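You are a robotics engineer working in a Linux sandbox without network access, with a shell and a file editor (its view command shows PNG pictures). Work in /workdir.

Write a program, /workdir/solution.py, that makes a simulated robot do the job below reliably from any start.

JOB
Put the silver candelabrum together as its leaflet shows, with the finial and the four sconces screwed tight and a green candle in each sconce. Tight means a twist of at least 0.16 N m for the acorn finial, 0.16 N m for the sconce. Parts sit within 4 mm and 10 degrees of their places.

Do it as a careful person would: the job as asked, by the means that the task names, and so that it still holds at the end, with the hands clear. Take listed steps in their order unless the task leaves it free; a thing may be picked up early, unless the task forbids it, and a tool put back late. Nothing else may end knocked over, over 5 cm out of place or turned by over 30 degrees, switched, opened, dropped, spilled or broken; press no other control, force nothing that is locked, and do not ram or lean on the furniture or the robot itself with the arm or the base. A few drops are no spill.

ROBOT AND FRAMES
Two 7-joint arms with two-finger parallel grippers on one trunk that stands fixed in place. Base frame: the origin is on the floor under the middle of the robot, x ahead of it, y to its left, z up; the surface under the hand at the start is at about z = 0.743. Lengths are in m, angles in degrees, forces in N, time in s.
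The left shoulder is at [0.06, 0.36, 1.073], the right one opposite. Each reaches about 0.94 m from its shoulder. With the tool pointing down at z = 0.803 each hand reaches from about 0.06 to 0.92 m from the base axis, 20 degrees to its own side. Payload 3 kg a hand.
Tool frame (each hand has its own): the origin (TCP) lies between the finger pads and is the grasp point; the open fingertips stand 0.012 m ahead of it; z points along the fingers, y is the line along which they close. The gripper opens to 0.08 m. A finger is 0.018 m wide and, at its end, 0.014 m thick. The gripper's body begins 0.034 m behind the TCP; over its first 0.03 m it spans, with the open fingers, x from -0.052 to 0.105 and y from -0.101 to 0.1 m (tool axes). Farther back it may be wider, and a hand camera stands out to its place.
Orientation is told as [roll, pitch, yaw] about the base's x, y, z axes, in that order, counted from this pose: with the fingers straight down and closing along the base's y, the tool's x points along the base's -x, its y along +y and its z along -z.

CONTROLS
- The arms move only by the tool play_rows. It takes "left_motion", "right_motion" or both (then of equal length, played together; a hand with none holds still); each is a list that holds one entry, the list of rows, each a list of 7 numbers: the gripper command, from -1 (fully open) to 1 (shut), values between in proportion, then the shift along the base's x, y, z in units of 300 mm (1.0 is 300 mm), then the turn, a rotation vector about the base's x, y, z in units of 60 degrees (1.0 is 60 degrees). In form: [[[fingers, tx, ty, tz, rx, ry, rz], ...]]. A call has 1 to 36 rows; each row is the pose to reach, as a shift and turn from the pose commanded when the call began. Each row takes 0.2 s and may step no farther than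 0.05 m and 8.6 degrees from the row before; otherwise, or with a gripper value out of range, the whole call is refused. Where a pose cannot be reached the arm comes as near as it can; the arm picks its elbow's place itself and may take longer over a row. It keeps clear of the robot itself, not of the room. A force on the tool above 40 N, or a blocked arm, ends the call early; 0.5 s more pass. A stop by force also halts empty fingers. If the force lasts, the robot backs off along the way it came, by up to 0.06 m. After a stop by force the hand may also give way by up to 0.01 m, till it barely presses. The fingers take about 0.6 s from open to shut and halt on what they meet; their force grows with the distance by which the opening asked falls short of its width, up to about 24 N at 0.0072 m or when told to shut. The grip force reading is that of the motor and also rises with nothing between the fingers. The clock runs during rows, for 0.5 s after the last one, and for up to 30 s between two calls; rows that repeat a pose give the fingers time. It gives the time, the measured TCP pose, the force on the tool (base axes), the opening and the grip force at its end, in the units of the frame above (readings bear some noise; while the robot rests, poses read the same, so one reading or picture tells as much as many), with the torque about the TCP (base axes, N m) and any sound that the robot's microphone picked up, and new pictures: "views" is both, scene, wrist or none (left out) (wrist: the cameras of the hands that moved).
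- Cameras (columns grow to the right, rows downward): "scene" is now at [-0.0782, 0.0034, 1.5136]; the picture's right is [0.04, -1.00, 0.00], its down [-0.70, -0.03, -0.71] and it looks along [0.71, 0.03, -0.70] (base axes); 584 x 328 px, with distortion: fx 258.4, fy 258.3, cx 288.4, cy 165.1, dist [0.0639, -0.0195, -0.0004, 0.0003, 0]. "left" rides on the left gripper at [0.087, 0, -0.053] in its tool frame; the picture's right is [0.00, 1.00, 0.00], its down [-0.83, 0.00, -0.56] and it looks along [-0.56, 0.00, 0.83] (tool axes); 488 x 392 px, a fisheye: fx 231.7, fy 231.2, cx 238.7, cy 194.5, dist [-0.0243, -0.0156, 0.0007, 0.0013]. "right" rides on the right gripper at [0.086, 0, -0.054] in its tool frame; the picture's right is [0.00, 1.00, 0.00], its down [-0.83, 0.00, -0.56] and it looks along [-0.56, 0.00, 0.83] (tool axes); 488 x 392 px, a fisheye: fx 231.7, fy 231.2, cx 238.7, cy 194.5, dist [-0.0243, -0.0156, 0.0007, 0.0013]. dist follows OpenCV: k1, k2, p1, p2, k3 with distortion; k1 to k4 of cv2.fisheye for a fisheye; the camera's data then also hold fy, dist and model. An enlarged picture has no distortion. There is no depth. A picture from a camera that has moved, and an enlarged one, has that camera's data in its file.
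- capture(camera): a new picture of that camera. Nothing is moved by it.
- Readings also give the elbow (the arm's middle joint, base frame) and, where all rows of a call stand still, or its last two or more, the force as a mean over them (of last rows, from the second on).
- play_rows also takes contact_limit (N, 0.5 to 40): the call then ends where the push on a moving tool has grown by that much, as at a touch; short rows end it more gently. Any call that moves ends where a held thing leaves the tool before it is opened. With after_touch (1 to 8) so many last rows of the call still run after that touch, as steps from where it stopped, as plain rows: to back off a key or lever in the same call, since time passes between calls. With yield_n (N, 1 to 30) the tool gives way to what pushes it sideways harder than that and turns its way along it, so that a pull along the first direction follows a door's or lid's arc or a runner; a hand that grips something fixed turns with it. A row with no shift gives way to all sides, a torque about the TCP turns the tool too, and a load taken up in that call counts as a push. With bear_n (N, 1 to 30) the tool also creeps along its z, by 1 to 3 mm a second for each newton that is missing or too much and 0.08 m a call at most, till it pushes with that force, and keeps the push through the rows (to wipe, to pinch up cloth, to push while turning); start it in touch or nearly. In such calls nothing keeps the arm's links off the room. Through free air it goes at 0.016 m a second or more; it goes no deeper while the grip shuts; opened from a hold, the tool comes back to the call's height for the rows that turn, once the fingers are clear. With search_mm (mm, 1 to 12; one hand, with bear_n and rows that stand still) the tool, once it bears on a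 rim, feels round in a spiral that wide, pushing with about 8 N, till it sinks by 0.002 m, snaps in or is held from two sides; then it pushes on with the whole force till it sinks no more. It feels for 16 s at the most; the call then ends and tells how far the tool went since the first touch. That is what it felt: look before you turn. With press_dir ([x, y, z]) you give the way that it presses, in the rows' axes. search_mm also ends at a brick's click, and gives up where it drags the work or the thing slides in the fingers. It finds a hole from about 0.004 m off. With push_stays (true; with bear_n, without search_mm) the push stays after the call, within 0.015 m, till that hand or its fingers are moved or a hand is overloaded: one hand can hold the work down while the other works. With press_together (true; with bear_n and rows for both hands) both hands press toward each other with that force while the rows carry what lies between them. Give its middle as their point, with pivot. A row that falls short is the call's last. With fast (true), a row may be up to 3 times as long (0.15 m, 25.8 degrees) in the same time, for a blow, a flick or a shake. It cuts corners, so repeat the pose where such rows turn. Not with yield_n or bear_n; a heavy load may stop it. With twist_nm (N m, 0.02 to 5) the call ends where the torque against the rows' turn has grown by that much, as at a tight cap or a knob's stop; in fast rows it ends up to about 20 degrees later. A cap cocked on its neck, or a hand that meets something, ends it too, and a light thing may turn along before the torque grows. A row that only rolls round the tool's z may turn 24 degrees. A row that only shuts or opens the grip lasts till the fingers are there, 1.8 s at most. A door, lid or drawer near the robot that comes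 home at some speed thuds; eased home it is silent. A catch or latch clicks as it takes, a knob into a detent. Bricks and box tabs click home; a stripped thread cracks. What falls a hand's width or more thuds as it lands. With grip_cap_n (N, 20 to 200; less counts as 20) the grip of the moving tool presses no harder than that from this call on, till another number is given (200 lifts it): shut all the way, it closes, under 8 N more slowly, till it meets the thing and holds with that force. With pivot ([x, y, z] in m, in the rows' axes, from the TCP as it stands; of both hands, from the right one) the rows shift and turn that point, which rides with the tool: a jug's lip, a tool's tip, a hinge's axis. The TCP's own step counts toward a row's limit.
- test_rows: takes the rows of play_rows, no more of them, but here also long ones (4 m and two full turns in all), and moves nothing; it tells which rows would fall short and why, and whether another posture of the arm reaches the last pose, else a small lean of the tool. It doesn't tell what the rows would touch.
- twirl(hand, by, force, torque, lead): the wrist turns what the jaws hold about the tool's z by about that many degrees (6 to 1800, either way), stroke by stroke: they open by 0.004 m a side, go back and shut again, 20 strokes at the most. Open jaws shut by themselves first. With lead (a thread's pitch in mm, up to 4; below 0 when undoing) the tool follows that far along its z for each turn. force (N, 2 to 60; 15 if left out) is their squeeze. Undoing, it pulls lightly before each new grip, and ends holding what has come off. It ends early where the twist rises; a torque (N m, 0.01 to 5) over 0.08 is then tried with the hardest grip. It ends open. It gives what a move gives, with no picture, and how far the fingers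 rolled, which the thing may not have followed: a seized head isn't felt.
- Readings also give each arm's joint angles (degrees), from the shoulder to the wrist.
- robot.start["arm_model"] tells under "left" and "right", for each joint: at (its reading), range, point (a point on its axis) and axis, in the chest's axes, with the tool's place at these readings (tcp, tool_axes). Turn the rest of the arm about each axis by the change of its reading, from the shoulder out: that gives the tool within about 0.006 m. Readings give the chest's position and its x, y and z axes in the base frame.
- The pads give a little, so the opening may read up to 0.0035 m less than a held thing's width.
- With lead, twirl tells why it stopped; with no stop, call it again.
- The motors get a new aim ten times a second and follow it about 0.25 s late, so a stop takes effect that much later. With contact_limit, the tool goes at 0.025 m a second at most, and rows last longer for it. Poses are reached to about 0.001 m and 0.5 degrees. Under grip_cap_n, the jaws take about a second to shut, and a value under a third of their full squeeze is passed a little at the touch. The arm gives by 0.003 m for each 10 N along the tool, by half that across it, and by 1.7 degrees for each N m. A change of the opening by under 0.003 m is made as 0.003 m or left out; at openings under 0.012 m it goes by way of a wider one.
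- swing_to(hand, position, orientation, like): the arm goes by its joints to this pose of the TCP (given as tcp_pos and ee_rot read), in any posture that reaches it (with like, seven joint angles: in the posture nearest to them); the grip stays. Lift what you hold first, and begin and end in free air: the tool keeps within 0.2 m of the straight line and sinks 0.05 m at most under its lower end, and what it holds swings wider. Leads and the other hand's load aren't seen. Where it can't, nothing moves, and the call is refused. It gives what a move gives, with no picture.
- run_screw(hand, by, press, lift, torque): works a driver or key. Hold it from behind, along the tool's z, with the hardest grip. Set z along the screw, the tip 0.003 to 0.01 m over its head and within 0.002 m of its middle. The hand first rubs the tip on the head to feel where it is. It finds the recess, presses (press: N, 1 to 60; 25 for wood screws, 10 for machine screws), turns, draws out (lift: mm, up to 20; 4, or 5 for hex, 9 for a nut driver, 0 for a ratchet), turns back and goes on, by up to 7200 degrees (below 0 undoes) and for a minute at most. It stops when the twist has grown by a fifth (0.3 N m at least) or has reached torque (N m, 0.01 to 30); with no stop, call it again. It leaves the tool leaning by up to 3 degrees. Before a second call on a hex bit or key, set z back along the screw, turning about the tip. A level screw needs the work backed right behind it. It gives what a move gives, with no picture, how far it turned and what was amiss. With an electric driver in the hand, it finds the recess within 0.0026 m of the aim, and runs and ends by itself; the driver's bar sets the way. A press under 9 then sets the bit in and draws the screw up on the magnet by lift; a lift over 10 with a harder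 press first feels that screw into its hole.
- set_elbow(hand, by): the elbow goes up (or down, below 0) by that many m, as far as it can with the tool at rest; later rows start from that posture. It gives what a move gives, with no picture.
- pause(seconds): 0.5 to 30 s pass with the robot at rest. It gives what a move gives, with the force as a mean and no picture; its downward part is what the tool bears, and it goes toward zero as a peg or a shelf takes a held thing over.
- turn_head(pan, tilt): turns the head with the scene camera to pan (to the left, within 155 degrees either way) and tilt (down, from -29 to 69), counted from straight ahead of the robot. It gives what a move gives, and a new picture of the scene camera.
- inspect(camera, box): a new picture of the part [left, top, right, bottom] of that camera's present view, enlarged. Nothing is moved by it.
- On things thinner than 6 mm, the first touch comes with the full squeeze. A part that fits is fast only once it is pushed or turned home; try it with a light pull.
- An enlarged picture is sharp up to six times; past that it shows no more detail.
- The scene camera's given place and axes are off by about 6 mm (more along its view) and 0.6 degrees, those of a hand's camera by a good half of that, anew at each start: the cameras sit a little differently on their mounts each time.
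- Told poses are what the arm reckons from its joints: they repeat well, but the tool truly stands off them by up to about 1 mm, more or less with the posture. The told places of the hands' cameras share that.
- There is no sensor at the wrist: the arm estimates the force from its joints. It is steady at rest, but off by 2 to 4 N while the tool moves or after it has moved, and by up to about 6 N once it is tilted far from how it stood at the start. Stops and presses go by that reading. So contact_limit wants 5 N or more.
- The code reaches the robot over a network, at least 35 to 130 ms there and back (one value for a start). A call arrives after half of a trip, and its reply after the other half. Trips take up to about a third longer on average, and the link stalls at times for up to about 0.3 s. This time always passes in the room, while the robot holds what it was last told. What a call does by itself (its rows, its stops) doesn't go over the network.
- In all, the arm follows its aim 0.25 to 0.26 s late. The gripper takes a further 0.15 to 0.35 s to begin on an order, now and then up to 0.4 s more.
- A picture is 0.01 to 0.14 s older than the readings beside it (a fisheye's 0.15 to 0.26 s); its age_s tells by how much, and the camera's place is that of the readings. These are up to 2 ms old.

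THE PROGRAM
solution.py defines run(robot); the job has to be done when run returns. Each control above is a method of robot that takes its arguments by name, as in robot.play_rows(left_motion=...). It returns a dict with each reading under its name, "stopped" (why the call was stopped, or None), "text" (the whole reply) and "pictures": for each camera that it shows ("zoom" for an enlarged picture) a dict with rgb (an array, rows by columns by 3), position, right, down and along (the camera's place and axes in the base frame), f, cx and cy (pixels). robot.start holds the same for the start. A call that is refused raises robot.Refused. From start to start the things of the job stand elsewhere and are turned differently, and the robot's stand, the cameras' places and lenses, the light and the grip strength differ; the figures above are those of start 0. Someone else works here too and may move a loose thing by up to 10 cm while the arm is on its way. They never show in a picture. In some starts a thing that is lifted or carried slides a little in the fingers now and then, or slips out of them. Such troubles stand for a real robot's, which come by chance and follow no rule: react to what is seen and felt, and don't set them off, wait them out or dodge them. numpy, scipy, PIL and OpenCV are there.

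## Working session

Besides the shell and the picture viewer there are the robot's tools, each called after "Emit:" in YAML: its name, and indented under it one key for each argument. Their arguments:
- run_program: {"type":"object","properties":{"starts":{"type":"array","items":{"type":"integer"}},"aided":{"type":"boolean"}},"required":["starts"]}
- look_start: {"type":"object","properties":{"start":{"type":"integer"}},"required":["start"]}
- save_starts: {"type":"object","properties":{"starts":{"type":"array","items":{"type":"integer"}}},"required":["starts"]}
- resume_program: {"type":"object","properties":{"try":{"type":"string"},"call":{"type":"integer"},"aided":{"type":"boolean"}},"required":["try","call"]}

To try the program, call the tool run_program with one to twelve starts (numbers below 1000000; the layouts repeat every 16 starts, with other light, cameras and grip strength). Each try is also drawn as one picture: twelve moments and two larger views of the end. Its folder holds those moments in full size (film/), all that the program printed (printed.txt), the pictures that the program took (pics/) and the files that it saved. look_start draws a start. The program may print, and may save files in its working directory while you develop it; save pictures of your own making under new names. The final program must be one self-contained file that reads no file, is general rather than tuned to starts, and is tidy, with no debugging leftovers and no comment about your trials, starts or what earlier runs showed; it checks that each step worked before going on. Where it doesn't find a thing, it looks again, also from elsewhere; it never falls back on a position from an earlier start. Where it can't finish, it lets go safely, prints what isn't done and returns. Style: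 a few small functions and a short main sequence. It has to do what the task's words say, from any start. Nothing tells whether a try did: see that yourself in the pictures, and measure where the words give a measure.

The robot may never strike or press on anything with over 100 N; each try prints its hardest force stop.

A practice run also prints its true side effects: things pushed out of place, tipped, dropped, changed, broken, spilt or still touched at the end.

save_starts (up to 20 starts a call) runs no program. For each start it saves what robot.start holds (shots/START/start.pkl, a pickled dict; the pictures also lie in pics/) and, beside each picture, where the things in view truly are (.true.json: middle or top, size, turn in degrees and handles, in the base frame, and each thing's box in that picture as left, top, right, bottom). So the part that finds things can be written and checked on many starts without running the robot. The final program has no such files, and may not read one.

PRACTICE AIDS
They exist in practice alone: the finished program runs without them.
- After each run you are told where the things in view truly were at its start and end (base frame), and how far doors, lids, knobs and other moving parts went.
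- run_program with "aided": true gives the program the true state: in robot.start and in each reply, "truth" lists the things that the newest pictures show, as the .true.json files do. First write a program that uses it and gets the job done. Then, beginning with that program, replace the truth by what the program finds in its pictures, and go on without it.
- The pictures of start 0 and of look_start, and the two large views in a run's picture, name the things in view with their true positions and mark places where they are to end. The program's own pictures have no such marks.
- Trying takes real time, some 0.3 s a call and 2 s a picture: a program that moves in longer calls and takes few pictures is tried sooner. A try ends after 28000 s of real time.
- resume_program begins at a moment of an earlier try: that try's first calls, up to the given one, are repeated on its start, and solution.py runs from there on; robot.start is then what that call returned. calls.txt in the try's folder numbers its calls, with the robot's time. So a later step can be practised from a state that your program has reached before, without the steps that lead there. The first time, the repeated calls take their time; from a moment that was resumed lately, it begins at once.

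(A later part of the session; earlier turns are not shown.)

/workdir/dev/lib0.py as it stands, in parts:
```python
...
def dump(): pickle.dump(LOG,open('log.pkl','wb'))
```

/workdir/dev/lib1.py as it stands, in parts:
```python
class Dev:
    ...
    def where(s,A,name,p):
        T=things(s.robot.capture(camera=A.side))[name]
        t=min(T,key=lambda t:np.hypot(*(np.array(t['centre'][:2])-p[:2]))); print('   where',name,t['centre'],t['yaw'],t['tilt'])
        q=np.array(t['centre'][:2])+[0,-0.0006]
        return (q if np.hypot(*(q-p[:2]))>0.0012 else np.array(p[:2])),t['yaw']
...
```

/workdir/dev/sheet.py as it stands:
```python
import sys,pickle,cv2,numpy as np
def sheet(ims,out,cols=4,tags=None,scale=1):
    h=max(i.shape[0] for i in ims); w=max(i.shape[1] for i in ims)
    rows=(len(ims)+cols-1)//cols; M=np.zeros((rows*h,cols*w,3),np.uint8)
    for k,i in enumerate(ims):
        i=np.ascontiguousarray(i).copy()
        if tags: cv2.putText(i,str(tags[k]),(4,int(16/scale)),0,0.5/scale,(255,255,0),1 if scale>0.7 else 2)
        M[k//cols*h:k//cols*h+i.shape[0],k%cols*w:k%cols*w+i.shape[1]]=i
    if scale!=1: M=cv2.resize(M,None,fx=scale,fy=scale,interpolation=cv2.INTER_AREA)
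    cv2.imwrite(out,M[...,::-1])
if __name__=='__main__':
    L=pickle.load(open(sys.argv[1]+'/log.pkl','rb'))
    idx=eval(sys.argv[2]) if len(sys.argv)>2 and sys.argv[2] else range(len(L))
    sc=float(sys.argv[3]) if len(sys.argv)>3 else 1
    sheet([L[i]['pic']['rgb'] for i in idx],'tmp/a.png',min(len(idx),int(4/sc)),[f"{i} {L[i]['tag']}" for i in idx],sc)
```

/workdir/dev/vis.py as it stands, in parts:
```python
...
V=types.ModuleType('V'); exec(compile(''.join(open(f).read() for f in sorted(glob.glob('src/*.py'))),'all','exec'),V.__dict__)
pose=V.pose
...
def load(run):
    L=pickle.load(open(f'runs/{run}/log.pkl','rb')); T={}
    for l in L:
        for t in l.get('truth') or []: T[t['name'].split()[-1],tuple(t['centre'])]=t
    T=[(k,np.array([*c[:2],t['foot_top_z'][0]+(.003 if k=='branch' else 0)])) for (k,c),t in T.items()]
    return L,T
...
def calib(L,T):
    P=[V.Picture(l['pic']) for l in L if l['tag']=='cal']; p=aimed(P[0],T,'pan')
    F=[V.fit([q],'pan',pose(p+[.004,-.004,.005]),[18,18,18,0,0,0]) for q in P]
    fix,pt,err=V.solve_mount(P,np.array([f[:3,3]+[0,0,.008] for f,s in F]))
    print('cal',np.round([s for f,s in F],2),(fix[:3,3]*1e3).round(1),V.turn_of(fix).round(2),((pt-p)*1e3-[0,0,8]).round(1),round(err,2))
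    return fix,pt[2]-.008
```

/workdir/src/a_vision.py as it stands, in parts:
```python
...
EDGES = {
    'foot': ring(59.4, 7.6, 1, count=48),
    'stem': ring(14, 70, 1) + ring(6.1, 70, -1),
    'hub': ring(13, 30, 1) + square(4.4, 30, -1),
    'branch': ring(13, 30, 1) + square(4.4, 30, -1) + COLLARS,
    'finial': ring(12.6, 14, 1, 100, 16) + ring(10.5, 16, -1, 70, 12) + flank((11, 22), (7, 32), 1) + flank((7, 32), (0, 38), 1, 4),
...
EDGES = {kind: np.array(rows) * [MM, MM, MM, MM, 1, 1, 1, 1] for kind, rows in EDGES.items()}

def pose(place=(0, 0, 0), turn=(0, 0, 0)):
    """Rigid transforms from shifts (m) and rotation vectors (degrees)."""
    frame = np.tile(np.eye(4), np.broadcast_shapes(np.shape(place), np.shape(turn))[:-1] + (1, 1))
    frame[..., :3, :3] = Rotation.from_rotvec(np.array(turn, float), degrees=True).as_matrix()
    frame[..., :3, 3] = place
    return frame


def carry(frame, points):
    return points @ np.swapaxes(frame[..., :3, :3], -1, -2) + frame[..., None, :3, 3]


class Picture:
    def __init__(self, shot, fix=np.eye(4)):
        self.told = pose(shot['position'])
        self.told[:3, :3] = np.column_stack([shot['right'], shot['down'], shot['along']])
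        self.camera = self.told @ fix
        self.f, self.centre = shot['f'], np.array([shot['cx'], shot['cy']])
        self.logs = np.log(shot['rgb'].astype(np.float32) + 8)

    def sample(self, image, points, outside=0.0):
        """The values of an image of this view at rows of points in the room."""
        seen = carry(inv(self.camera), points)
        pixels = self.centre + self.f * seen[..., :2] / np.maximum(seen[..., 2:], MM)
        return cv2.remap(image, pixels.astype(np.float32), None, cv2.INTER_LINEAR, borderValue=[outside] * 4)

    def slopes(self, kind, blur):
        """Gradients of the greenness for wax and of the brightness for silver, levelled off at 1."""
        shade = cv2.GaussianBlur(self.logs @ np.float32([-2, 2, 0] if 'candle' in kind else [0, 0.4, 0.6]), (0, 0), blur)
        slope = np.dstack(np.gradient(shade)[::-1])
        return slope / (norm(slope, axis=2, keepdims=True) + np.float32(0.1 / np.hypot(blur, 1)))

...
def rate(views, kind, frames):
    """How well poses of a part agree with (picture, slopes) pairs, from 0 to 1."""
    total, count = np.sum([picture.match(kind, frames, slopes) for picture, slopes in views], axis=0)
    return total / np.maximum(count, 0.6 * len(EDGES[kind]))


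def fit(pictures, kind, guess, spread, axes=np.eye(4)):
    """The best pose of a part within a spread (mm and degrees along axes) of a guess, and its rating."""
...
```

View /workdir/tmp/a.png

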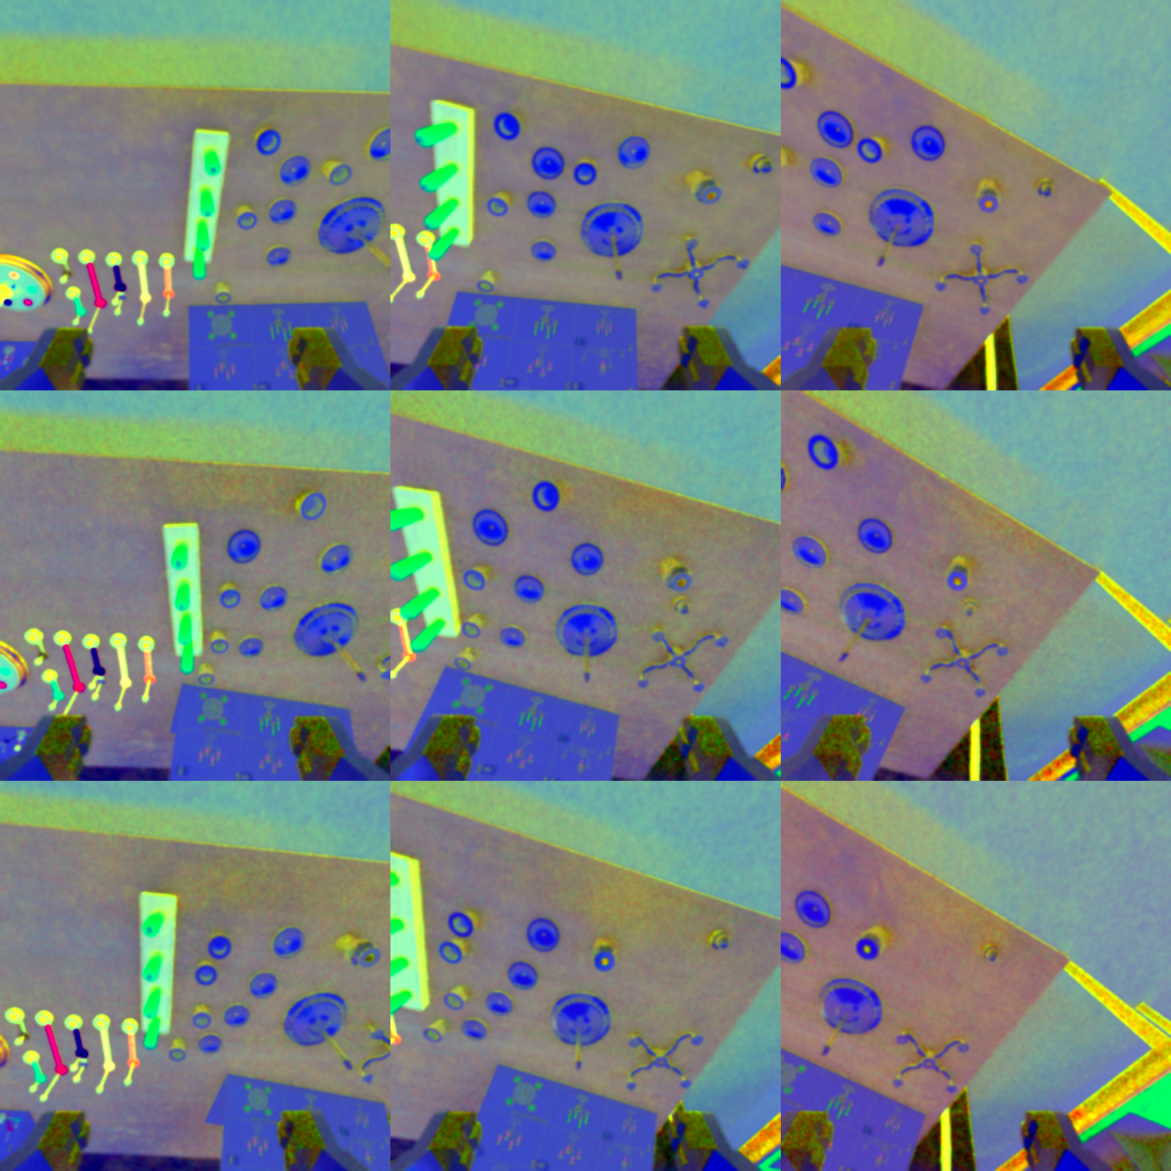

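```bash
cd /workdir && cat > dev/t3.py <<'E'
from vis import *
from numpy.linalg import norm
import warnings; warnings.simplefilter('ignore')
MM=.001
def E(rows): return np.array(rows)*[MM,MM,MM,MM,1,1,1,1]
ring,flank=V.ring,V.flank
V.EDGES['finial']=E(ring(12.6,14,1,100,20)+ring(10.5,16,-1,80,20))
V.EDGES['candle']=E(flank((10,35),(10,92),1,8)+flank((10,92),(4,100),1,3)+ring(10,22,1,70,8)+[(x,y,z,r,a+np.pi,l,st,sg) for x,y,z,r,a,l,st,sg in ring(10,92,1,80,10)])
ims=[]
for s in(2,5,6,14,15):
    L,T=load(f'012_start{s}'); fix,z=calib(L,T)
    pan=pickle.load(open(f'shots/{s}/start.pkl','rb'))['head pan, tilt'][0]
    P=[V.Picture(l['pic'],fix) for l in L if l['tag'][:-1]==sys.argv[1]]
    x,y=np.mgrid[.42:1.1:.003,-.8:.55:.003]; grid=V.carry(pose(turn=[0,0,pan]),np.dstack([x,y,z+0*x]))
    C=np.array([p.sample(cv2.GaussianBlur(p.logs,(0,0),1.5),grid,np.nan) for p in P])@np.array([[1,-1,0],[-1,2,-1],[0,1,0]]).T
    C-=np.nanmedian(C,axis=(0,1,2)); u,w,l=np.moveaxis(C,3,0)
    bare=((abs(u)<.12)&(abs(w)<.08)&(l<.55)).any(0); paper=((l>.45)&(u<-.06)&(w<.1)).any(0)&~bare
    ims.append((np.dstack([paper,bare,np.isfinite(u).any(0)*.3])*255).astype(np.uint8)[::-1,::-1])
    cells=grid[(x<1)&(y>-.45)]
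    for kind,n in[('foot',1),('hub',1),('stem',1),('pan',4),('sconce',4),('candle',4),('finial',1)]:
        t=time.time(); views=[(p,p.slopes(kind,1.2)) for p in P]
        c=cells
        sc=np.concatenate([V.rate(views,kind,pose(c[i:i+4000])) for i in range(0,len(c),4000)])
        out=[]
        for i in range(n+6):
            j=sc.argmax(); f,q=V.fit(P,kind,pose(c[j]),[4,4,0,0,0,45*(kind=='hub')]); 
            k,p=min(T,key=lambda t:norm(t[1][:2]-f[:2,3])); d=norm(p[:2]-f[:2,3])*1e3
            out.append((round(q,2),round(sc[j],2),k,d)); sc[norm(c-c[j],axis=1)<.025]=-1
        print(s,kind,round(time.time()-t,1),' '.join(f'{q:.2f}/{g:.2f}{"" if k==kind else k}:{d:.0f}' for q,g,k,d in sorted(out)[::-1][:n+3]))
sheet(ims,'tmp/a.png',3,None,1.2)
E
time python3 dev/t3.py wide
```

```text
cal [0.88 0.85 0.86 0.86 0.85 0.8 ] [2.2 1.3 1. ] [-0.51 -0.1  -0.09] [ 0.1 -0.1  6.5] 0.2
2 foot 2.5 0.75/0.72:1 0.28/0.26candle:242 0.22/0.22finial:172 0.21/0.22finial:229
2 hub 2.7 0.67/0.65branch:1 0.44/0.42branch:80 0.43/0.36branch:87 0.42/0.40stem:17
2 stem 3.2 0.81/0.77:1 0.29/0.28branch:36 0.27/0.26candle:108 0.26/0.26sconce:20
2 pan 3.6 0.75/0.62:1 0.74/0.69:1 0.72/0.71:1 0.68/0.68:1 0.30/0.29sconce:95 0.29/0.28branch:63 0.27/0.28foot:20
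2 sconce 3.8 0.80/0.73:1 0.75/0.71:1 0.75/0.71:1 0.66/0.57:1 0.21/0.18branch:46 0.20/0.16foot:1 0.19/0.16pan:14
2 candle 2.4 0.64/0.64:4 0.61/0.60:2 0.60/0.62:3 0.59/0.62:3 0.32/0.29finial:180 0.26/0.25branch:273 0.23/0.23pan:21
2 finial 2.3 0.62/0.61candle:126 0.61/0.51candle:180 0.59/0.52candle:233 0.58/0.54candle:78
cal [0.87 0.87 0.87 0.86 0.86 0.8 ] [2.1 4.3 2.9] [ 0.02  0.01 -0.1 ] [-0.1 -0.6  6.9] 0.12
5 foot 2.3 0.79/0.78:3 0.23/0.23finial:364 0.22/0.22branch:77 0.22/0.21finial:315
5 hub 2.6 0.68/0.65branch:4 0.49/0.45finial:68 0.44/0.42branch:83 0.42/0.40stem:13
5 stem 2.8 0.84/0.82:2 0.33/0.32sconce:26 0.31/0.32branch:36 0.30/0.30finial:318
5 pan 3.3 0.76/0.74:2 0.76/0.69:2 0.74/0.68:2 0.71/0.68:2 0.29/0.29finial:353 0.29/0.29branch:23 0.27/0.29foot:21
5 sconce 3.3 0.82/0.70:3 0.79/0.58:2 0.76/0.63:3 0.72/0.67:5 0.26/0.23finial:350 0.23/0.22pan:29 0.20/0.17branch:42
5 candle 2.4 0.65/0.66:2 0.64/0.64:3 0.61/0.59:3 0.56/0.56:1 0.32/0.32branch:329 0.32/0.30finial:302 0.26/0.25finial:237
5 finial 2.0 0.62/0.44candle:141 0.59/0.49candle:196 0.58/0.48:2 0.57/0.54candle:87
cal [0.87 0.86 0.86 0.86 0.87 0.83] [1.5 3.7 3.1] [-0.2   0.18 -0.08] [-0.3 -0.2 -1.2] 0.2
6 foot 2.3 0.76/0.73:1 0.33/0.34finial:344 0.27/0.26finial:343 0.20/0.21branch:377
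6 hub 2.6 0.68/0.67branch:2 0.50/0.46branch:85 0.37/0.32candle:128 0.37/0.32candle:75
6 stem 3.0 0.83/0.80:2 0.39/0.35finial:323 0.30/0.31candle:100 0.30/0.26branch:37
6 pan 3.4 0.78/0.75:1 0.74/0.67:1 0.69/0.63:1 0.68/0.65:1 0.29/0.29branch:61 0.27/0.26branch:59 0.26/0.26foot:21
6 sconce 3.4 0.77/0.66:1 0.77/0.59:1 0.76/0.71:1 0.69/0.66:2 0.24/0.18pan:18 0.23/0.22pan:13 0.23/0.20foot:4
6 candle 2.5 0.67/0.67:2 0.66/0.65:4 0.64/0.63:2 0.63/0.61:2 0.46/0.49finial:325 0.37/0.36finial:286 0.34/0.34finial:361
6 finial 2.1 0.61/0.60candle:68 0.58/0.51candle:123 0.47/0.42:1 0.38/0.35branch:68
cal [0.88 0.86 0.86 0.86 0.85 0.81] [2.3 2.1 1.9] [0.45 0.22 0.04] [-0.4 -0.   5. ] 0.12
14 foot 2.4 0.76/0.74:1 0.24/0.23branch:78 0.22/0.22finial:327 0.20/0.21finial:299
14 hub 2.6 0.68/0.66branch:2 0.41/0.36branch:84 0.37/0.35sconce:7 0.37/0.33candle:133
14 stem 3.0 0.85/0.83:1 0.32/0.33finial:278 0.32/0.32branch:41 0.29/0.27pan:26
14 pan 3.5 0.77/0.75:1 0.76/0.70:1 0.70/0.70:1 0.63/0.63:1 0.30/0.30branch:62 0.27/0.26branch:60 0.25/0.26foot:21
14 sconce 3.6 0.81/0.77:1 0.78/0.66:1 0.78/0.62:2 0.72/0.60:1 0.26/0.24finial:308 0.20/0.20pan:19 0.19/0.17pan:32
14 candle 2.5 0.68/0.67:2 0.66/0.68:2 0.65/0.64:3 0.65/0.63:2 0.31/0.31finial:351 0.29/0.28finial:260 0.26/0.27finial:297
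14 finial 2.1 0.59/0.51candle:133 0.57/0.48:0 0.54/0.42candle:185 0.51/0.50candle:94
cal [0.87 0.86 0.86 0.86 0.85 0.8 ] [ 4.9 -1.  -0.5] [0.2  0.14 0.05] [-0.1  0.5  4.5] 0.2
15 foot 2.4 0.78/0.70:1 0.23/0.23branch:78 0.22/0.21finial:282 0.21/0.21candle:161
15 hub 2.7 0.69/0.67branch:2 0.51/0.41branch:84 0.39/0.38sconce:8 0.33/0.29candle:113
15 stem 3.0 0.85/0.85:0 0.30/0.30finial:102 0.29/0.29finial:300 0.28/0.27sconce:5
15 pan 3.5 0.77/0.71:1 0.75/0.70:1 0.75/0.59:1 0.61/0.55:1 0.32/0.32branch:26 0.27/0.29foot:19 0.27/0.27branch:62
15 sconce 3.5 0.79/0.73:0 0.77/0.62:1 0.76/0.72:1 0.71/0.60:2 0.21/0.20pan:23 0.21/0.19pan:22 0.20/0.20:26
15 candle 2.5 0.64/0.66:3 0.63/0.64:3 0.59/0.61:3 0.58/0.58:2 0.36/0.36finial:295 0.29/0.29finial:208 0.28/0.23finial:280
15 finial 2.0 0.62/0.55candle:61 0.61/0.60candle:110 0.57/0.40:1 0.42/0.41branch:67
real	1m40.805s
user	1m41.021s
sys	0m2.283s
```

View /workdir/tmp/a.png

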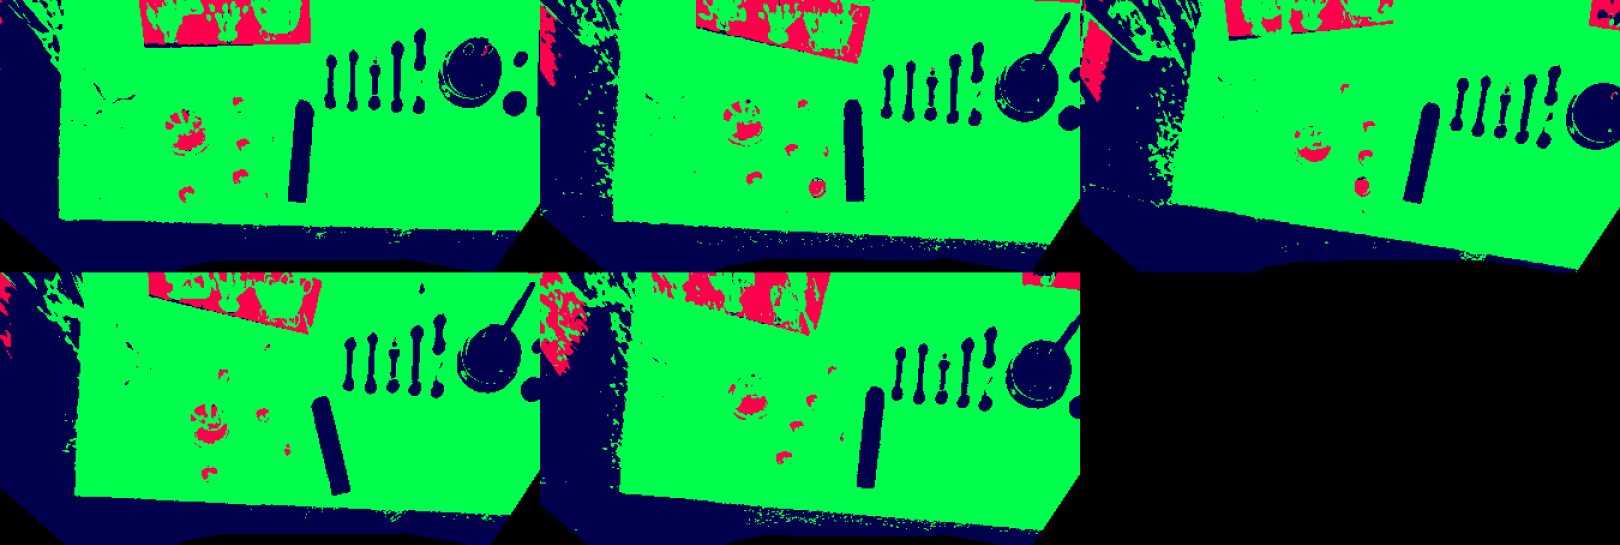

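```bash
cd /workdir && python3 - <<'E'
s=open('src/a_vision.py').read()
i=s.index('def pose(')
head='''"""Puts the silver candelabrum together.

The right hand surveys the table, carries the foot to a clear spot and fits every part there, in the leaflet's order.
Parts that it cannot take as they stand are first brought closer by either hand.
Poses are 4 x 4 transforms in metres; the measures of parts and hands are in millimetres, angles in degrees.
"""
from collections import namedtuple
from dataclasses import dataclass

import cv2
import numpy as np
from numpy.linalg import inv, norm
from scipy import ndimage
from scipy.optimize import least_squares
from scipy.spatial.transform import Rotation

MM = 0.001
UP = np.array([0.0, 0.0, 1.0])
TORQUE = 0.3

# ---------------------------------------------------------------- the parts

STUDS = 60.1 * np.array([(1, 1), (1, -1), (-1, -1), (-1, 1)])
ARMS = [(*stud * share, 11, 47 * share) for stud in STUDS for share in (0.35, 0.6, 0.8, 1)]

# How many there are, the height and width of the grip, the height above the table at which the part is set on,
# the outline that marks its seat with that outline's height, and upright cylinders (x, y, radius, top) that bound it.
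Kind = namedtuple('Kind', 'count grip width level mark mark_level bulk')
KINDS = {
    'foot': Kind(1, 113, 8, 0, None, 0, [(0, 0, 60, 20), (0, 0, 35, 30), (0, 0, 6, 141)]),
    'stem': Kind(1, 46, 38, 30, 'rod', 0, [(0, 0, 20, 70)]),
    'branch': Kind(1, 28, 29, 100, 'stem', 30, [(0, 0, 15, 30)] + ARMS),
    'finial': Kind(1, 13.5, 25, 136, 'hub', 100, [(0, 0, 13, 38)]),
    'pan': Kind(4, 13.5, 47, 136, 'stud', 136, [(0, 0, 24, 10)]),
    'sconce': Kind(4, 28, 30, 141, 'pan', 136, [(0, 0, 16, 38)]),
    'candle': Kind(4, 80, 20, 154, 'sconce', 138, [(0, 0, 10, 106)]),
}
THREAD_TURNS = {'finial': 6, 'sconce': 3}
FIXED, RING, FLANK = range(3)


def ring(r, z, sign, arc=180, count=32, side=0):
    """Edge points of a level circle, or of its arc toward the viewer; sign is 1 where the inside is the brighter."""
    angles = np.radians(side + arc * (np.arange(count) * 2 + 1 - count) / count)
    return [(0, 0, z, r, angle, 0, RING, sign) for angle in angles]


def flank(low, high, sign, count=4):
    """Edge points on both sides of the silhouette of a cone between two (radius, height) points."""
    slope = (high[0] - low[0]) / (high[1] - low[1])
    points = np.linspace(low, high, 2 * count + 1)[1::2]
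    return [(0, 0, z, r, side, slope, FLANK, sign) for r, z in points for side in (-1, 1)]


def square(half, z, sign):
    return [(-t * np.sin(angle), t * np.cos(angle), z, half, angle, 0, FIXED, sign)
            for angle in np.radians([0, 90, 180, 270]) for t in np.linspace(-0.8, 0.8, 6) * half]


COLLARS = [(*stud, 36, 11, angle, 0, FIXED, 1) for stud in STUDS for angle in np.radians(range(0, 360, 20))]
EDGES = {
    'foot': ring(59.4, 7.6, 1, count=48),
    'rod': ring(15, 30, 1) + square(4, 126, -1),
    'stem': ring(14, 70, 1) + ring(6.1, 70, -1),
    'hub': ring(13, 30, 1) + square(4.4, 30, -1),
    'branch': ring(13, 30, 1) + square(4.4, 30, -1) + COLLARS,
    'stud': ring(11, 0, 1),
    'finial': ring(12.6, 14, 1, 100, 20) + ring(10.5, 16, -1, 80, 20),
    'pan': ring(24, 10, 1, count=48) + ring(3.75, 2, -1, count=16),
    'sconce': ring(16, 38, 1) + ring(11.95, 38, -1),
    'candle': flank((10, 35), (10, 92), 1, 8) + flank((10, 92), (4, 100), 1, 6) + ring(10, 92, 1, 80, 10, 180),
}
EDGES = {name: np.array(rows) * [MM, MM, MM, MM, 1, 1, 1, 1] for name, rows in EDGES.items()}


@dataclass(eq=False)
class Part:
    kind: str
    frame: np.ndarray
    fitted: bool = False


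class Mishap(Exception):
    """A step did not go as it should."""


# ---------------------------------------------------------------- geometry

'''
s=head+s[i:]
s=s.replace("\n\nclass Picture",'''

def raised(frame, height):
    return pose(height * MM * UP) @ frame


def turn_of(frame):
    return Rotation.from_matrix(frame[..., :3, :3]).as_rotvec(degrees=True)


def yaw_of(frame):
    return np.degrees(np.arctan2(-frame[..., 0, 1], frame[..., 1, 1]))


def bearing(way):
    return np.degrees(np.arctan2(way[..., 1], way[..., 0]))


def wrap(angle, period=360):
    return (angle + period / 2) % period - period / 2


def apart(one, other):
    """The distance between the origins of frames, in mm."""
    return norm(one[..., :3, 3] - other[..., :3, 3], axis=-1) / MM


# ---------------------------------------------------------------- seeing

class Picture''')
open('src/a_vision.py','w').write(s)
E
cat > src/b_hand.py <<'E'


# ---------------------------------------------------------------- the hands

DOWN = np.diag([-1.0, 1, -1, 1])
PLAY = 16


def block(xs, ys, zs):
    """Points that fill a box."""
    sides = [np.linspace(low, high, int((high - low) / 14) + 2) for low, high in (xs, ys, zs)]
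    return np.stack(np.meshgrid(*sides), -1).reshape(-1, 3)


FINGER = np.vstack([block((-9, 9), (0, 15), (-6, 12)), block((-10, 10), (4, 27), (-30, -14))])
PALM = np.vstack([block((-26, 26), (-103, 103), (-60, -35)), block((-52, -26), (-15, 15), (-85, -43)),
                  block((72, 108), (-15, 15), (-60, -47))])


def tool_pose(place, yaw, tilt=0):
    """Fingers down and turned by yaw; tilt leans the hand so that its camera rises."""
    return pose(place, np.multiply.outer(yaw, UP)) @ pose(turn=np.multiply.outer(tilt, [0, 1, 0])) @ DOWN


class Hand:
    def __init__(self, robot, side):
        self.robot, self.side = robot, side
        self.sign = 1 if side == 'left' else -1
        self.shoulder = np.add(robot.start['chest position'], [0.06, 0.36 * self.sign, 0])
        self.rest = tool_pose(self.shoulder + [0.36, 0.08 * self.sign, 0.03], 0)
        self.lens = self.read(robot.start)['pictures'][side]
        self.mount = inv(self.tool) @ Picture(self.lens).told
        self.fix, self.calibrated = np.eye(4), False
        self.opening, self.load, self.hold = 80.0, None, None

    def read(self, reply):
        self.tcp = np.array(reply[self.side + '_tcp_pos'])
        turn = Rotation.from_euler('xyz', reply[self.side + '_ee_rot'], degrees=True)
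        self.tool = pose(self.tcp, turn.as_rotvec(degrees=True)) @ DOWN
        self.width = reply[self.side + '_grip_width'] / MM
        return reply

    def wrists(self, tools):
        """Where the wrist joint stands for these tool poses."""
        way = carry(inv(tools), self.shoulder[None]) * [1, 1, 0]
        return carry(tools, 0.088 * way / norm(way, axis=2, keepdims=True) - 0.207 * UP)[:, 0]

    def strain(self, tools):
        """How awkward these tool poses are for the arm; infinite where they are out of reach."""
        reach = norm(self.wrists(tools) - self.shoulder, axis=1)
        roll = abs(wrap(bearing(carry(inv(tools), self.shoulder[None] + 0.1 * UP)[:, 0]) + 45 * self.sign))
        sideways = np.cross(UP, tools[:, :3, 3] - self.shoulder)
        lean = abs((tools[:, :3, 2] * sideways).sum(1)) / norm(sideways, axis=1)
        strain = 3 * lean + np.maximum(roll - 135, 0) / 30 + 60 * np.maximum(reach - 0.7, 0)
        return np.where((reach > 0.25) & (reach < 0.716) & (roll < 152), strain, np.inf)

    def path(self, start, end, step=40):
        """Poses along a straight line, turning the way round that the wrist allows."""
        ends = np.array([start, end])
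        middles = bearing(ends[:, :3, 3] - self.shoulder) - 45 * self.sign
        yaws = middles + wrap(yaw_of(ends) - middles)
        ends = np.column_stack([ends[:, :3, 3], yaws, turn_of(pose(turn=-np.outer(yaws, UP)) @ ends @ DOWN)])
        change = ends[1] - ends[0]
        way = np.linspace(*ends, int(max(norm(change[:3]) / (step * MM), norm(change[3:]) / 8)) + 2)
        return pose(way[:, :3], np.outer(way[:, 3], UP)) @ pose(turn=way[:, 4:]) @ DOWN

    def play(self, tools, **options):
        shifts, turns = (tools[:, :3, 3] - self.tcp) / 0.3, turn_of(tools @ inv(self.tool)) / 60
        rows = [[1 - self.opening / 40, *shift, *turn] for shift, turn in zip(shifts.tolist(), turns.tolist())]
        return self.read(self.robot.play_rows(**{self.side + '_motion': [rows]}, **options))['stopped']

    def move(self, target, step=40, **options):
        """Goes to a pose by steps of so many mm, and tells whether it got there."""
        way = [*self.path(self.tool, target, step)[1:], target, target]
        length = 36 if options else 21
        for first in range(0, len(way), length):
            if self.play(np.array(way[first:first + length]), **options):
                break
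        return apart(self.tool, target) < 3 and norm(turn_of(inv(target) @ self.tool)) < 2

    def feel(self, target, step=5, force=10):
        """A slow move that ends at a touch."""
        return self.move(target, step, contact_limit=force)

    def fingers(self, opening):
        self.opening = float(opening)
        self.play(self.tool[None])

    def look(self, point, radius):
        """An enlarged picture of what lies within so many mm of a point."""
        seen = carry(inv(self.tool @ self.mount @ self.fix), point[None])[0]
        angle = np.arctan2(norm(seen[:2]), seen[2])
        angle *= np.polyval([*self.lens['dist'][::-1], 1], angle ** 2)
        middle = [self.lens['cx'], self.lens['cy']] + self.lens['f'] * angle * seen[:2] / norm(seen[:2])
        half = np.clip(self.lens['f'] * np.arctan2(radius * MM, norm(seen)), 36, 132)
        middle = np.clip(middle, half, np.array(self.lens['rgb'].shape[1::-1]) - half)
        reply = self.robot.inspect(camera=self.side, box=np.r_[middle - half, middle + half].tolist())
        return Picture(reply['pictures']['zoom'], self.fix)

    def view(self, name, frame, margin):
        """A picture of a whole outline."""
        points = carry(frame, EDGES[name][:, :3])
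        radius = (norm(points - points.mean(0), axis=1) + EDGES[name][:, 3]).max() / MM
        return self.look(points.mean(0), radius + margin)

    def locate(self, name, guess, spread):
        """Measures the pose of an outline that is expected near a guess."""
        frame, score = fit([self.view(name, guess, spread[0] + 5)], name, guess, spread)
        if score < 0.3:
            raise Mishap(f'the {name} is not seen where it is expected')
        return frame
E
cat > src/c_table.py <<'E'


# ---------------------------------------------------------------- the table and what stands on it

CELL = 3


def cylinders(kind, frames):
    """The middles of the tops of a part's bounding cylinders, and their radii."""
    bulk = np.array(KINDS[kind].bulk)
    return carry(frames, bulk[:, [0, 1, 3]] * MM), bulk[:, 2]


def room_around(part, points):
    """How far (mm) points of the table lie from a part's footprint."""
    tops, radii = cylinders(part.kind, part.frame)
    return (norm(points[..., None, :2] - tops[:, :2], axis=-1) / MM - radii).min(-1)


class Table:
    def __init__(self, heading):
        self.axes = pose(turn=heading * UP)
        x, y = np.mgrid[400:1100:CELL, -800:560:CELL] * MM
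        self.grid = carry(self.axes, np.dstack([x, y, 0 * x]))
        self.level = 0.74
        self.bare, self.heights = np.ones(x.shape, bool), np.zeros(x.shape)
        self.parts = []

    def at(self, chart, points):
        cells = ((points - self.grid[0, 0]) @ self.axes[:3, :2]) / (CELL * MM)
        return ndimage.map_coordinates(chart, np.moveaxis(cells, -1, 0), order=0)

    def loose(self, kind):
        return [part for part in self.parts if part.kind == kind and not part.fitted]

    def chart(self, pictures):
        """Maps by colour where the wood is bare, and how high the leaflets and other foreign things stand."""
        colours = np.array([picture.sample(cv2.GaussianBlur(picture.logs, (0, 0), 1.5), self.grid + self.level * UP, np.nan)
                            for picture in pictures]) @ np.array([[1, -1, 0], [-1, 2, -1], [0, 1, 0]]).T
        red, yellow, bright = np.moveaxis(colours - np.nanmedian(colours, axis=(0, 1, 2)), 3, 0)
        wood = ((abs(red) < 0.12) & (abs(yellow) < 0.08) & (bright < 0.55)).any(0)
        pale = ((bright > 0.45) & (red < -0.06) & (yellow < 0.1)).any(0)
        patches, _ = ndimage.label(ndimage.binary_opening(pale & ~wood))
        long = [i + 1 for i, box in enumerate(ndimage.find_objects(patches)) if (box[1].stop - box[1].start) * CELL > 150]
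        paper = np.maximum.accumulate(np.isin(patches, long))
        silver = ndimage.binary_fill_holes(wood) & ndimage.binary_dilation(pale, iterations=3)
        self.bare = ndimage.binary_opening(ndimage.median_filter(wood | silver, 5) & ~paper, iterations=3)
        self.heights = np.where(paper, 2.75 * CELL * ndimage.distance_transform_edt(paper), 22 * ~self.bare)

    def search(self, pictures, kind, count):
        """The poses of up to so many parts of a kind that stand beside those already known."""
        free = ndimage.binary_dilation(self.bare, iterations=15) if kind != 'finial' else ndimage.binary_erosion(self.bare, iterations=3)
        places = self.grid[free] + (self.level + 5 * MM * (kind == 'candle')) * UP
        for part in self.parts:
            places = places[room_around(part, places) > 7]
        name = 'hub' if kind == 'branch' else kind
        views = [(picture, picture.slopes(name, 1.2)) for picture in pictures]
        scores = np.concatenate([rate(views, name, pose(some)) for some in np.array_split(places, 40)])
        found = []
        for _ in range(count + 4):
            place = places[scores.argmax()]
            scores[norm(places - place, axis=1) < 22 * MM] = -1
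            found.append(fit(pictures, kind, pose(place), [4, 4, 0, 0, 0, 45 * (kind == 'branch')]))
        return [frame for frame, score in sorted(found, key=lambda hit: -hit[1])[:count] if score > 0.4]

    def gaps(self, hand, tools, opening, parts):
        """The clearance (mm) of a hand and its load in each pose from the foreign things, and from each of some parts."""
        finger = FINGER + [0, opening / 2, 0]
        points = carry(tools, np.vstack([PALM, finger, finger * [1, -1, 1]]) * MM)
        wrists = hand.wrists(tools)
        across = np.cross(tools[:, :3, 2], wrists - tools[:, :3, 3])
        joints = np.stack([wrists, wrists + 0.7 * across, wrists - 0.7 * across, tools[:, :3, 3] - 0.14 * tools[:, :3, 2]], 1)
        sizes = np.r_[np.zeros(points.shape[1]), 60, 55, 55, 48]
        points = np.hstack([points, joints - sizes[-4:, None] * MM * UP])
        if hand.load:
            bulk = np.array(KINDS[hand.load.kind].bulk)
            points = np.hstack([points, carry(tools @ hand.hold, bulk[:, :3] * [MM, MM, 0])])
            sizes = np.r_[sizes, bulk[:, 2]]
        heights = self.at(ndimage.grey_dilation(self.heights, 3), points)
        gaps = [np.where(heights > 0, (points[..., 2] - self.level) / MM - heights + 5, np.inf).min(1)]
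        for part in parts:
            tops, radii = cylinders(part.kind, part.frame)
            way = (points[:, :, None] - tops) / MM
            gaps.append(np.maximum(np.hypot(way[..., 0], way[..., 1]) - radii - sizes[:, None], way[..., 2]).min((1, 2)))
        return np.array(gaps)

    def choose(self, hand, tools, part, others):
        """The best of some poses for a hand at a part: its cost, the pose, and the loose parts in its way."""
        costs = hand.strain(tools) + 2 * np.arccos(np.clip(-tools[:, 2, 2], -1, 1))
        tools, costs = tools[np.isfinite(costs)], costs[np.isfinite(costs)]
        if not len(tools):
            return np.inf, None, []
        others = [other for other in others if other is not part and apart(other.frame, tools[0]) < 400]
        gaps = self.gaps(hand, tools, KINDS[part.kind].width + PLAY, others)
        tolls = np.array([np.inf] + [np.inf if other.fitted else 100 for other in others])
        costs += 20 / np.clip(gaps.min(0), 4, 25) + np.where(gaps < 4, tolls[:, None], 0).sum(0)
        costs += abs(wrap(yaw_of(tools) - bearing(tools[:, :3, 3] - hand.shoulder))) / 300
        best = costs.argmin()
        return costs[best], tools[best], [other for other, gap in zip(others, gaps[1:, best]) if gap < 4]

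    def grip(self, hand, part, tilts, frame=None):
        """The best way for a hand to take a part, where it stands or where it might stand."""
        frame = part.frame if frame is None else frame
        yaws, tilts = np.reshape(np.meshgrid(yaw_of(frame) + turns(part.kind), tilts), (2, -1))
        lowest = 1.5 + 12 * np.cos(np.radians(tilts)) + 9 * abs(np.sin(np.radians(tilts)))
        places = carry(frame, np.outer(np.maximum(KINDS[part.kind].grip, lowest) * MM, UP))
        return self.choose(hand, tool_pose(places, yaws, tilts), part, self.parts)

    def spots(self, part, wish):
        """Poses for a part on bare wood, with the room (mm, up to wish) that each leaves around it."""
        dice = np.random.default_rng(0)
        frames = pose(dice.choice(self.grid[self.bare], 40000) + self.level * UP, np.outer(dice.uniform(0, 360, 40000), UP))
        tops, radii = cylinders(part.kind, frames)
        room = 2.5 * (self.at(CELL * ndimage.distance_transform_edt(np.pad(self.bare, 1))[1:-1, 1:-1], tops) - radii)
        for other in self.parts:
            if other is not part:
                room = np.minimum(room, room_around(other, tops) - radii - 120 * other.fitted)
        room = np.minimum(room.min(1), wish)
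        return frames[room > 8], room[room > 8]


def turns(kind):
    """The turns about its axis after which a part looks the same."""
    return np.arange(0, 360, 90 if kind in ('foot', 'branch') else 7.5)


def fitting_tilts(kind):
    """How the hand may lean when it fits a part; the stem's lean lets the rod pass the palm."""
    return {'stem': [35], 'candle': [0, 8, 16], 'foot': ANY_TILT}.get(kind, [0])


ANY_TILT = [0, 10, 20, 28, 35, 40, 45, 50]
E
cat > dev/t4.py <<'E'
from vis import *
from numpy.linalg import norm
ims=[]
for s in(2,5,6,14,15):
    L,T=load(f'012_start{s}'); fix,z=calib(L,T)
    st=pickle.load(open(f'shots/{s}/start.pkl','rb')); tb=V.Table(st['head pan, tilt'][0]); tb.level=z
    P=[V.Picture(l['pic'],fix) for l in L if l['tag'][:-1]=='mid']
    t=time.time(); tb.chart(P)
    for kind in ('foot','stem','pan','sconce','branch','candle','finial'):
        F=tb.search(P,kind,V.KINDS[kind].count); tb.parts+=[V.Part(kind,f) for f in F]
        print(kind,[round(min(norm(p[:2]-f[:2,3]) for k,p in T if k==kind)*1e3) for f in F],end=' ')
    print(time.time()-t)
    ims.append((np.dstack([np.minimum(tb.heights,255),tb.bare*200,tb.bare*0])).astype(np.uint8)[::-1,::-1])
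    pickle.dump((tb.bare,tb.heights),open(f'tmp/map{s}.pkl','wb'))
sheet(ims,'tmp/a.png',3,None,1.2)
E
python3 dev/t4.py
```

```text
cal [0.88 0.85 0.86 0.86 0.85 0.8 ] [2.2 1.3 1. ] [-0.51 -0.1  -0.09] [ 0.1 -0.1  6.5] 0.2
foot [1] stem [0] pan [1, 1, 1, 0] sconce [1, 1, 1, 1] branch [1] candle [0, 1, 1, 2] finial [0] 19.14959740638733
cal [0.87 0.87 0.87 0.86 0.86 0.8 ] [2.1 4.3 2.9] [ 0.02  0.01 -0.1 ] [-0.1 -0.6  6.9] 0.12
foot [3] stem [2] pan [2, 2, 2, 2] sconce [3, 2, 3, 4] branch [3] candle [3, 2, 1, 4] finial [2] 19.101776838302612
cal [0.87 0.86 0.86 0.86 0.87 0.83] [1.5 3.7 3.1] [-0.2   0.18 -0.08] [-0.3 -0.2 -1.2] 0.2
foot [1] stem [1] pan [1, 1, 1, 1] sconce [1, 1, 1, 2] branch [2] candle [0, 1, 1, 2] finial [1] 19.027217864990234
cal [0.88 0.86 0.86 0.86 0.85 0.81] [2.3 2.1 1.9] [0.45 0.22 0.04] [-0.4 -0.   5. ] 0.12
foot [1] stem [1] pan [1, 1, 1, 2] sconce [2, 2, 2, 2] branch [2] candle [2, 1, 1, 2] finial [1] 17.730846643447876
cal [0.87 0.86 0.86 0.86 0.85 0.8 ] [ 4.9 -1.  -0.5] [0.2  0.14 0.05] [-0.1  0.5  4.5] 0.2
foot [1] stem [0] pan [1, 1, 1, 1] sconce [1, 0, 1, 1] branch [1] candle [1, 1, 1, 2] finial [1] 18.740845918655396
```

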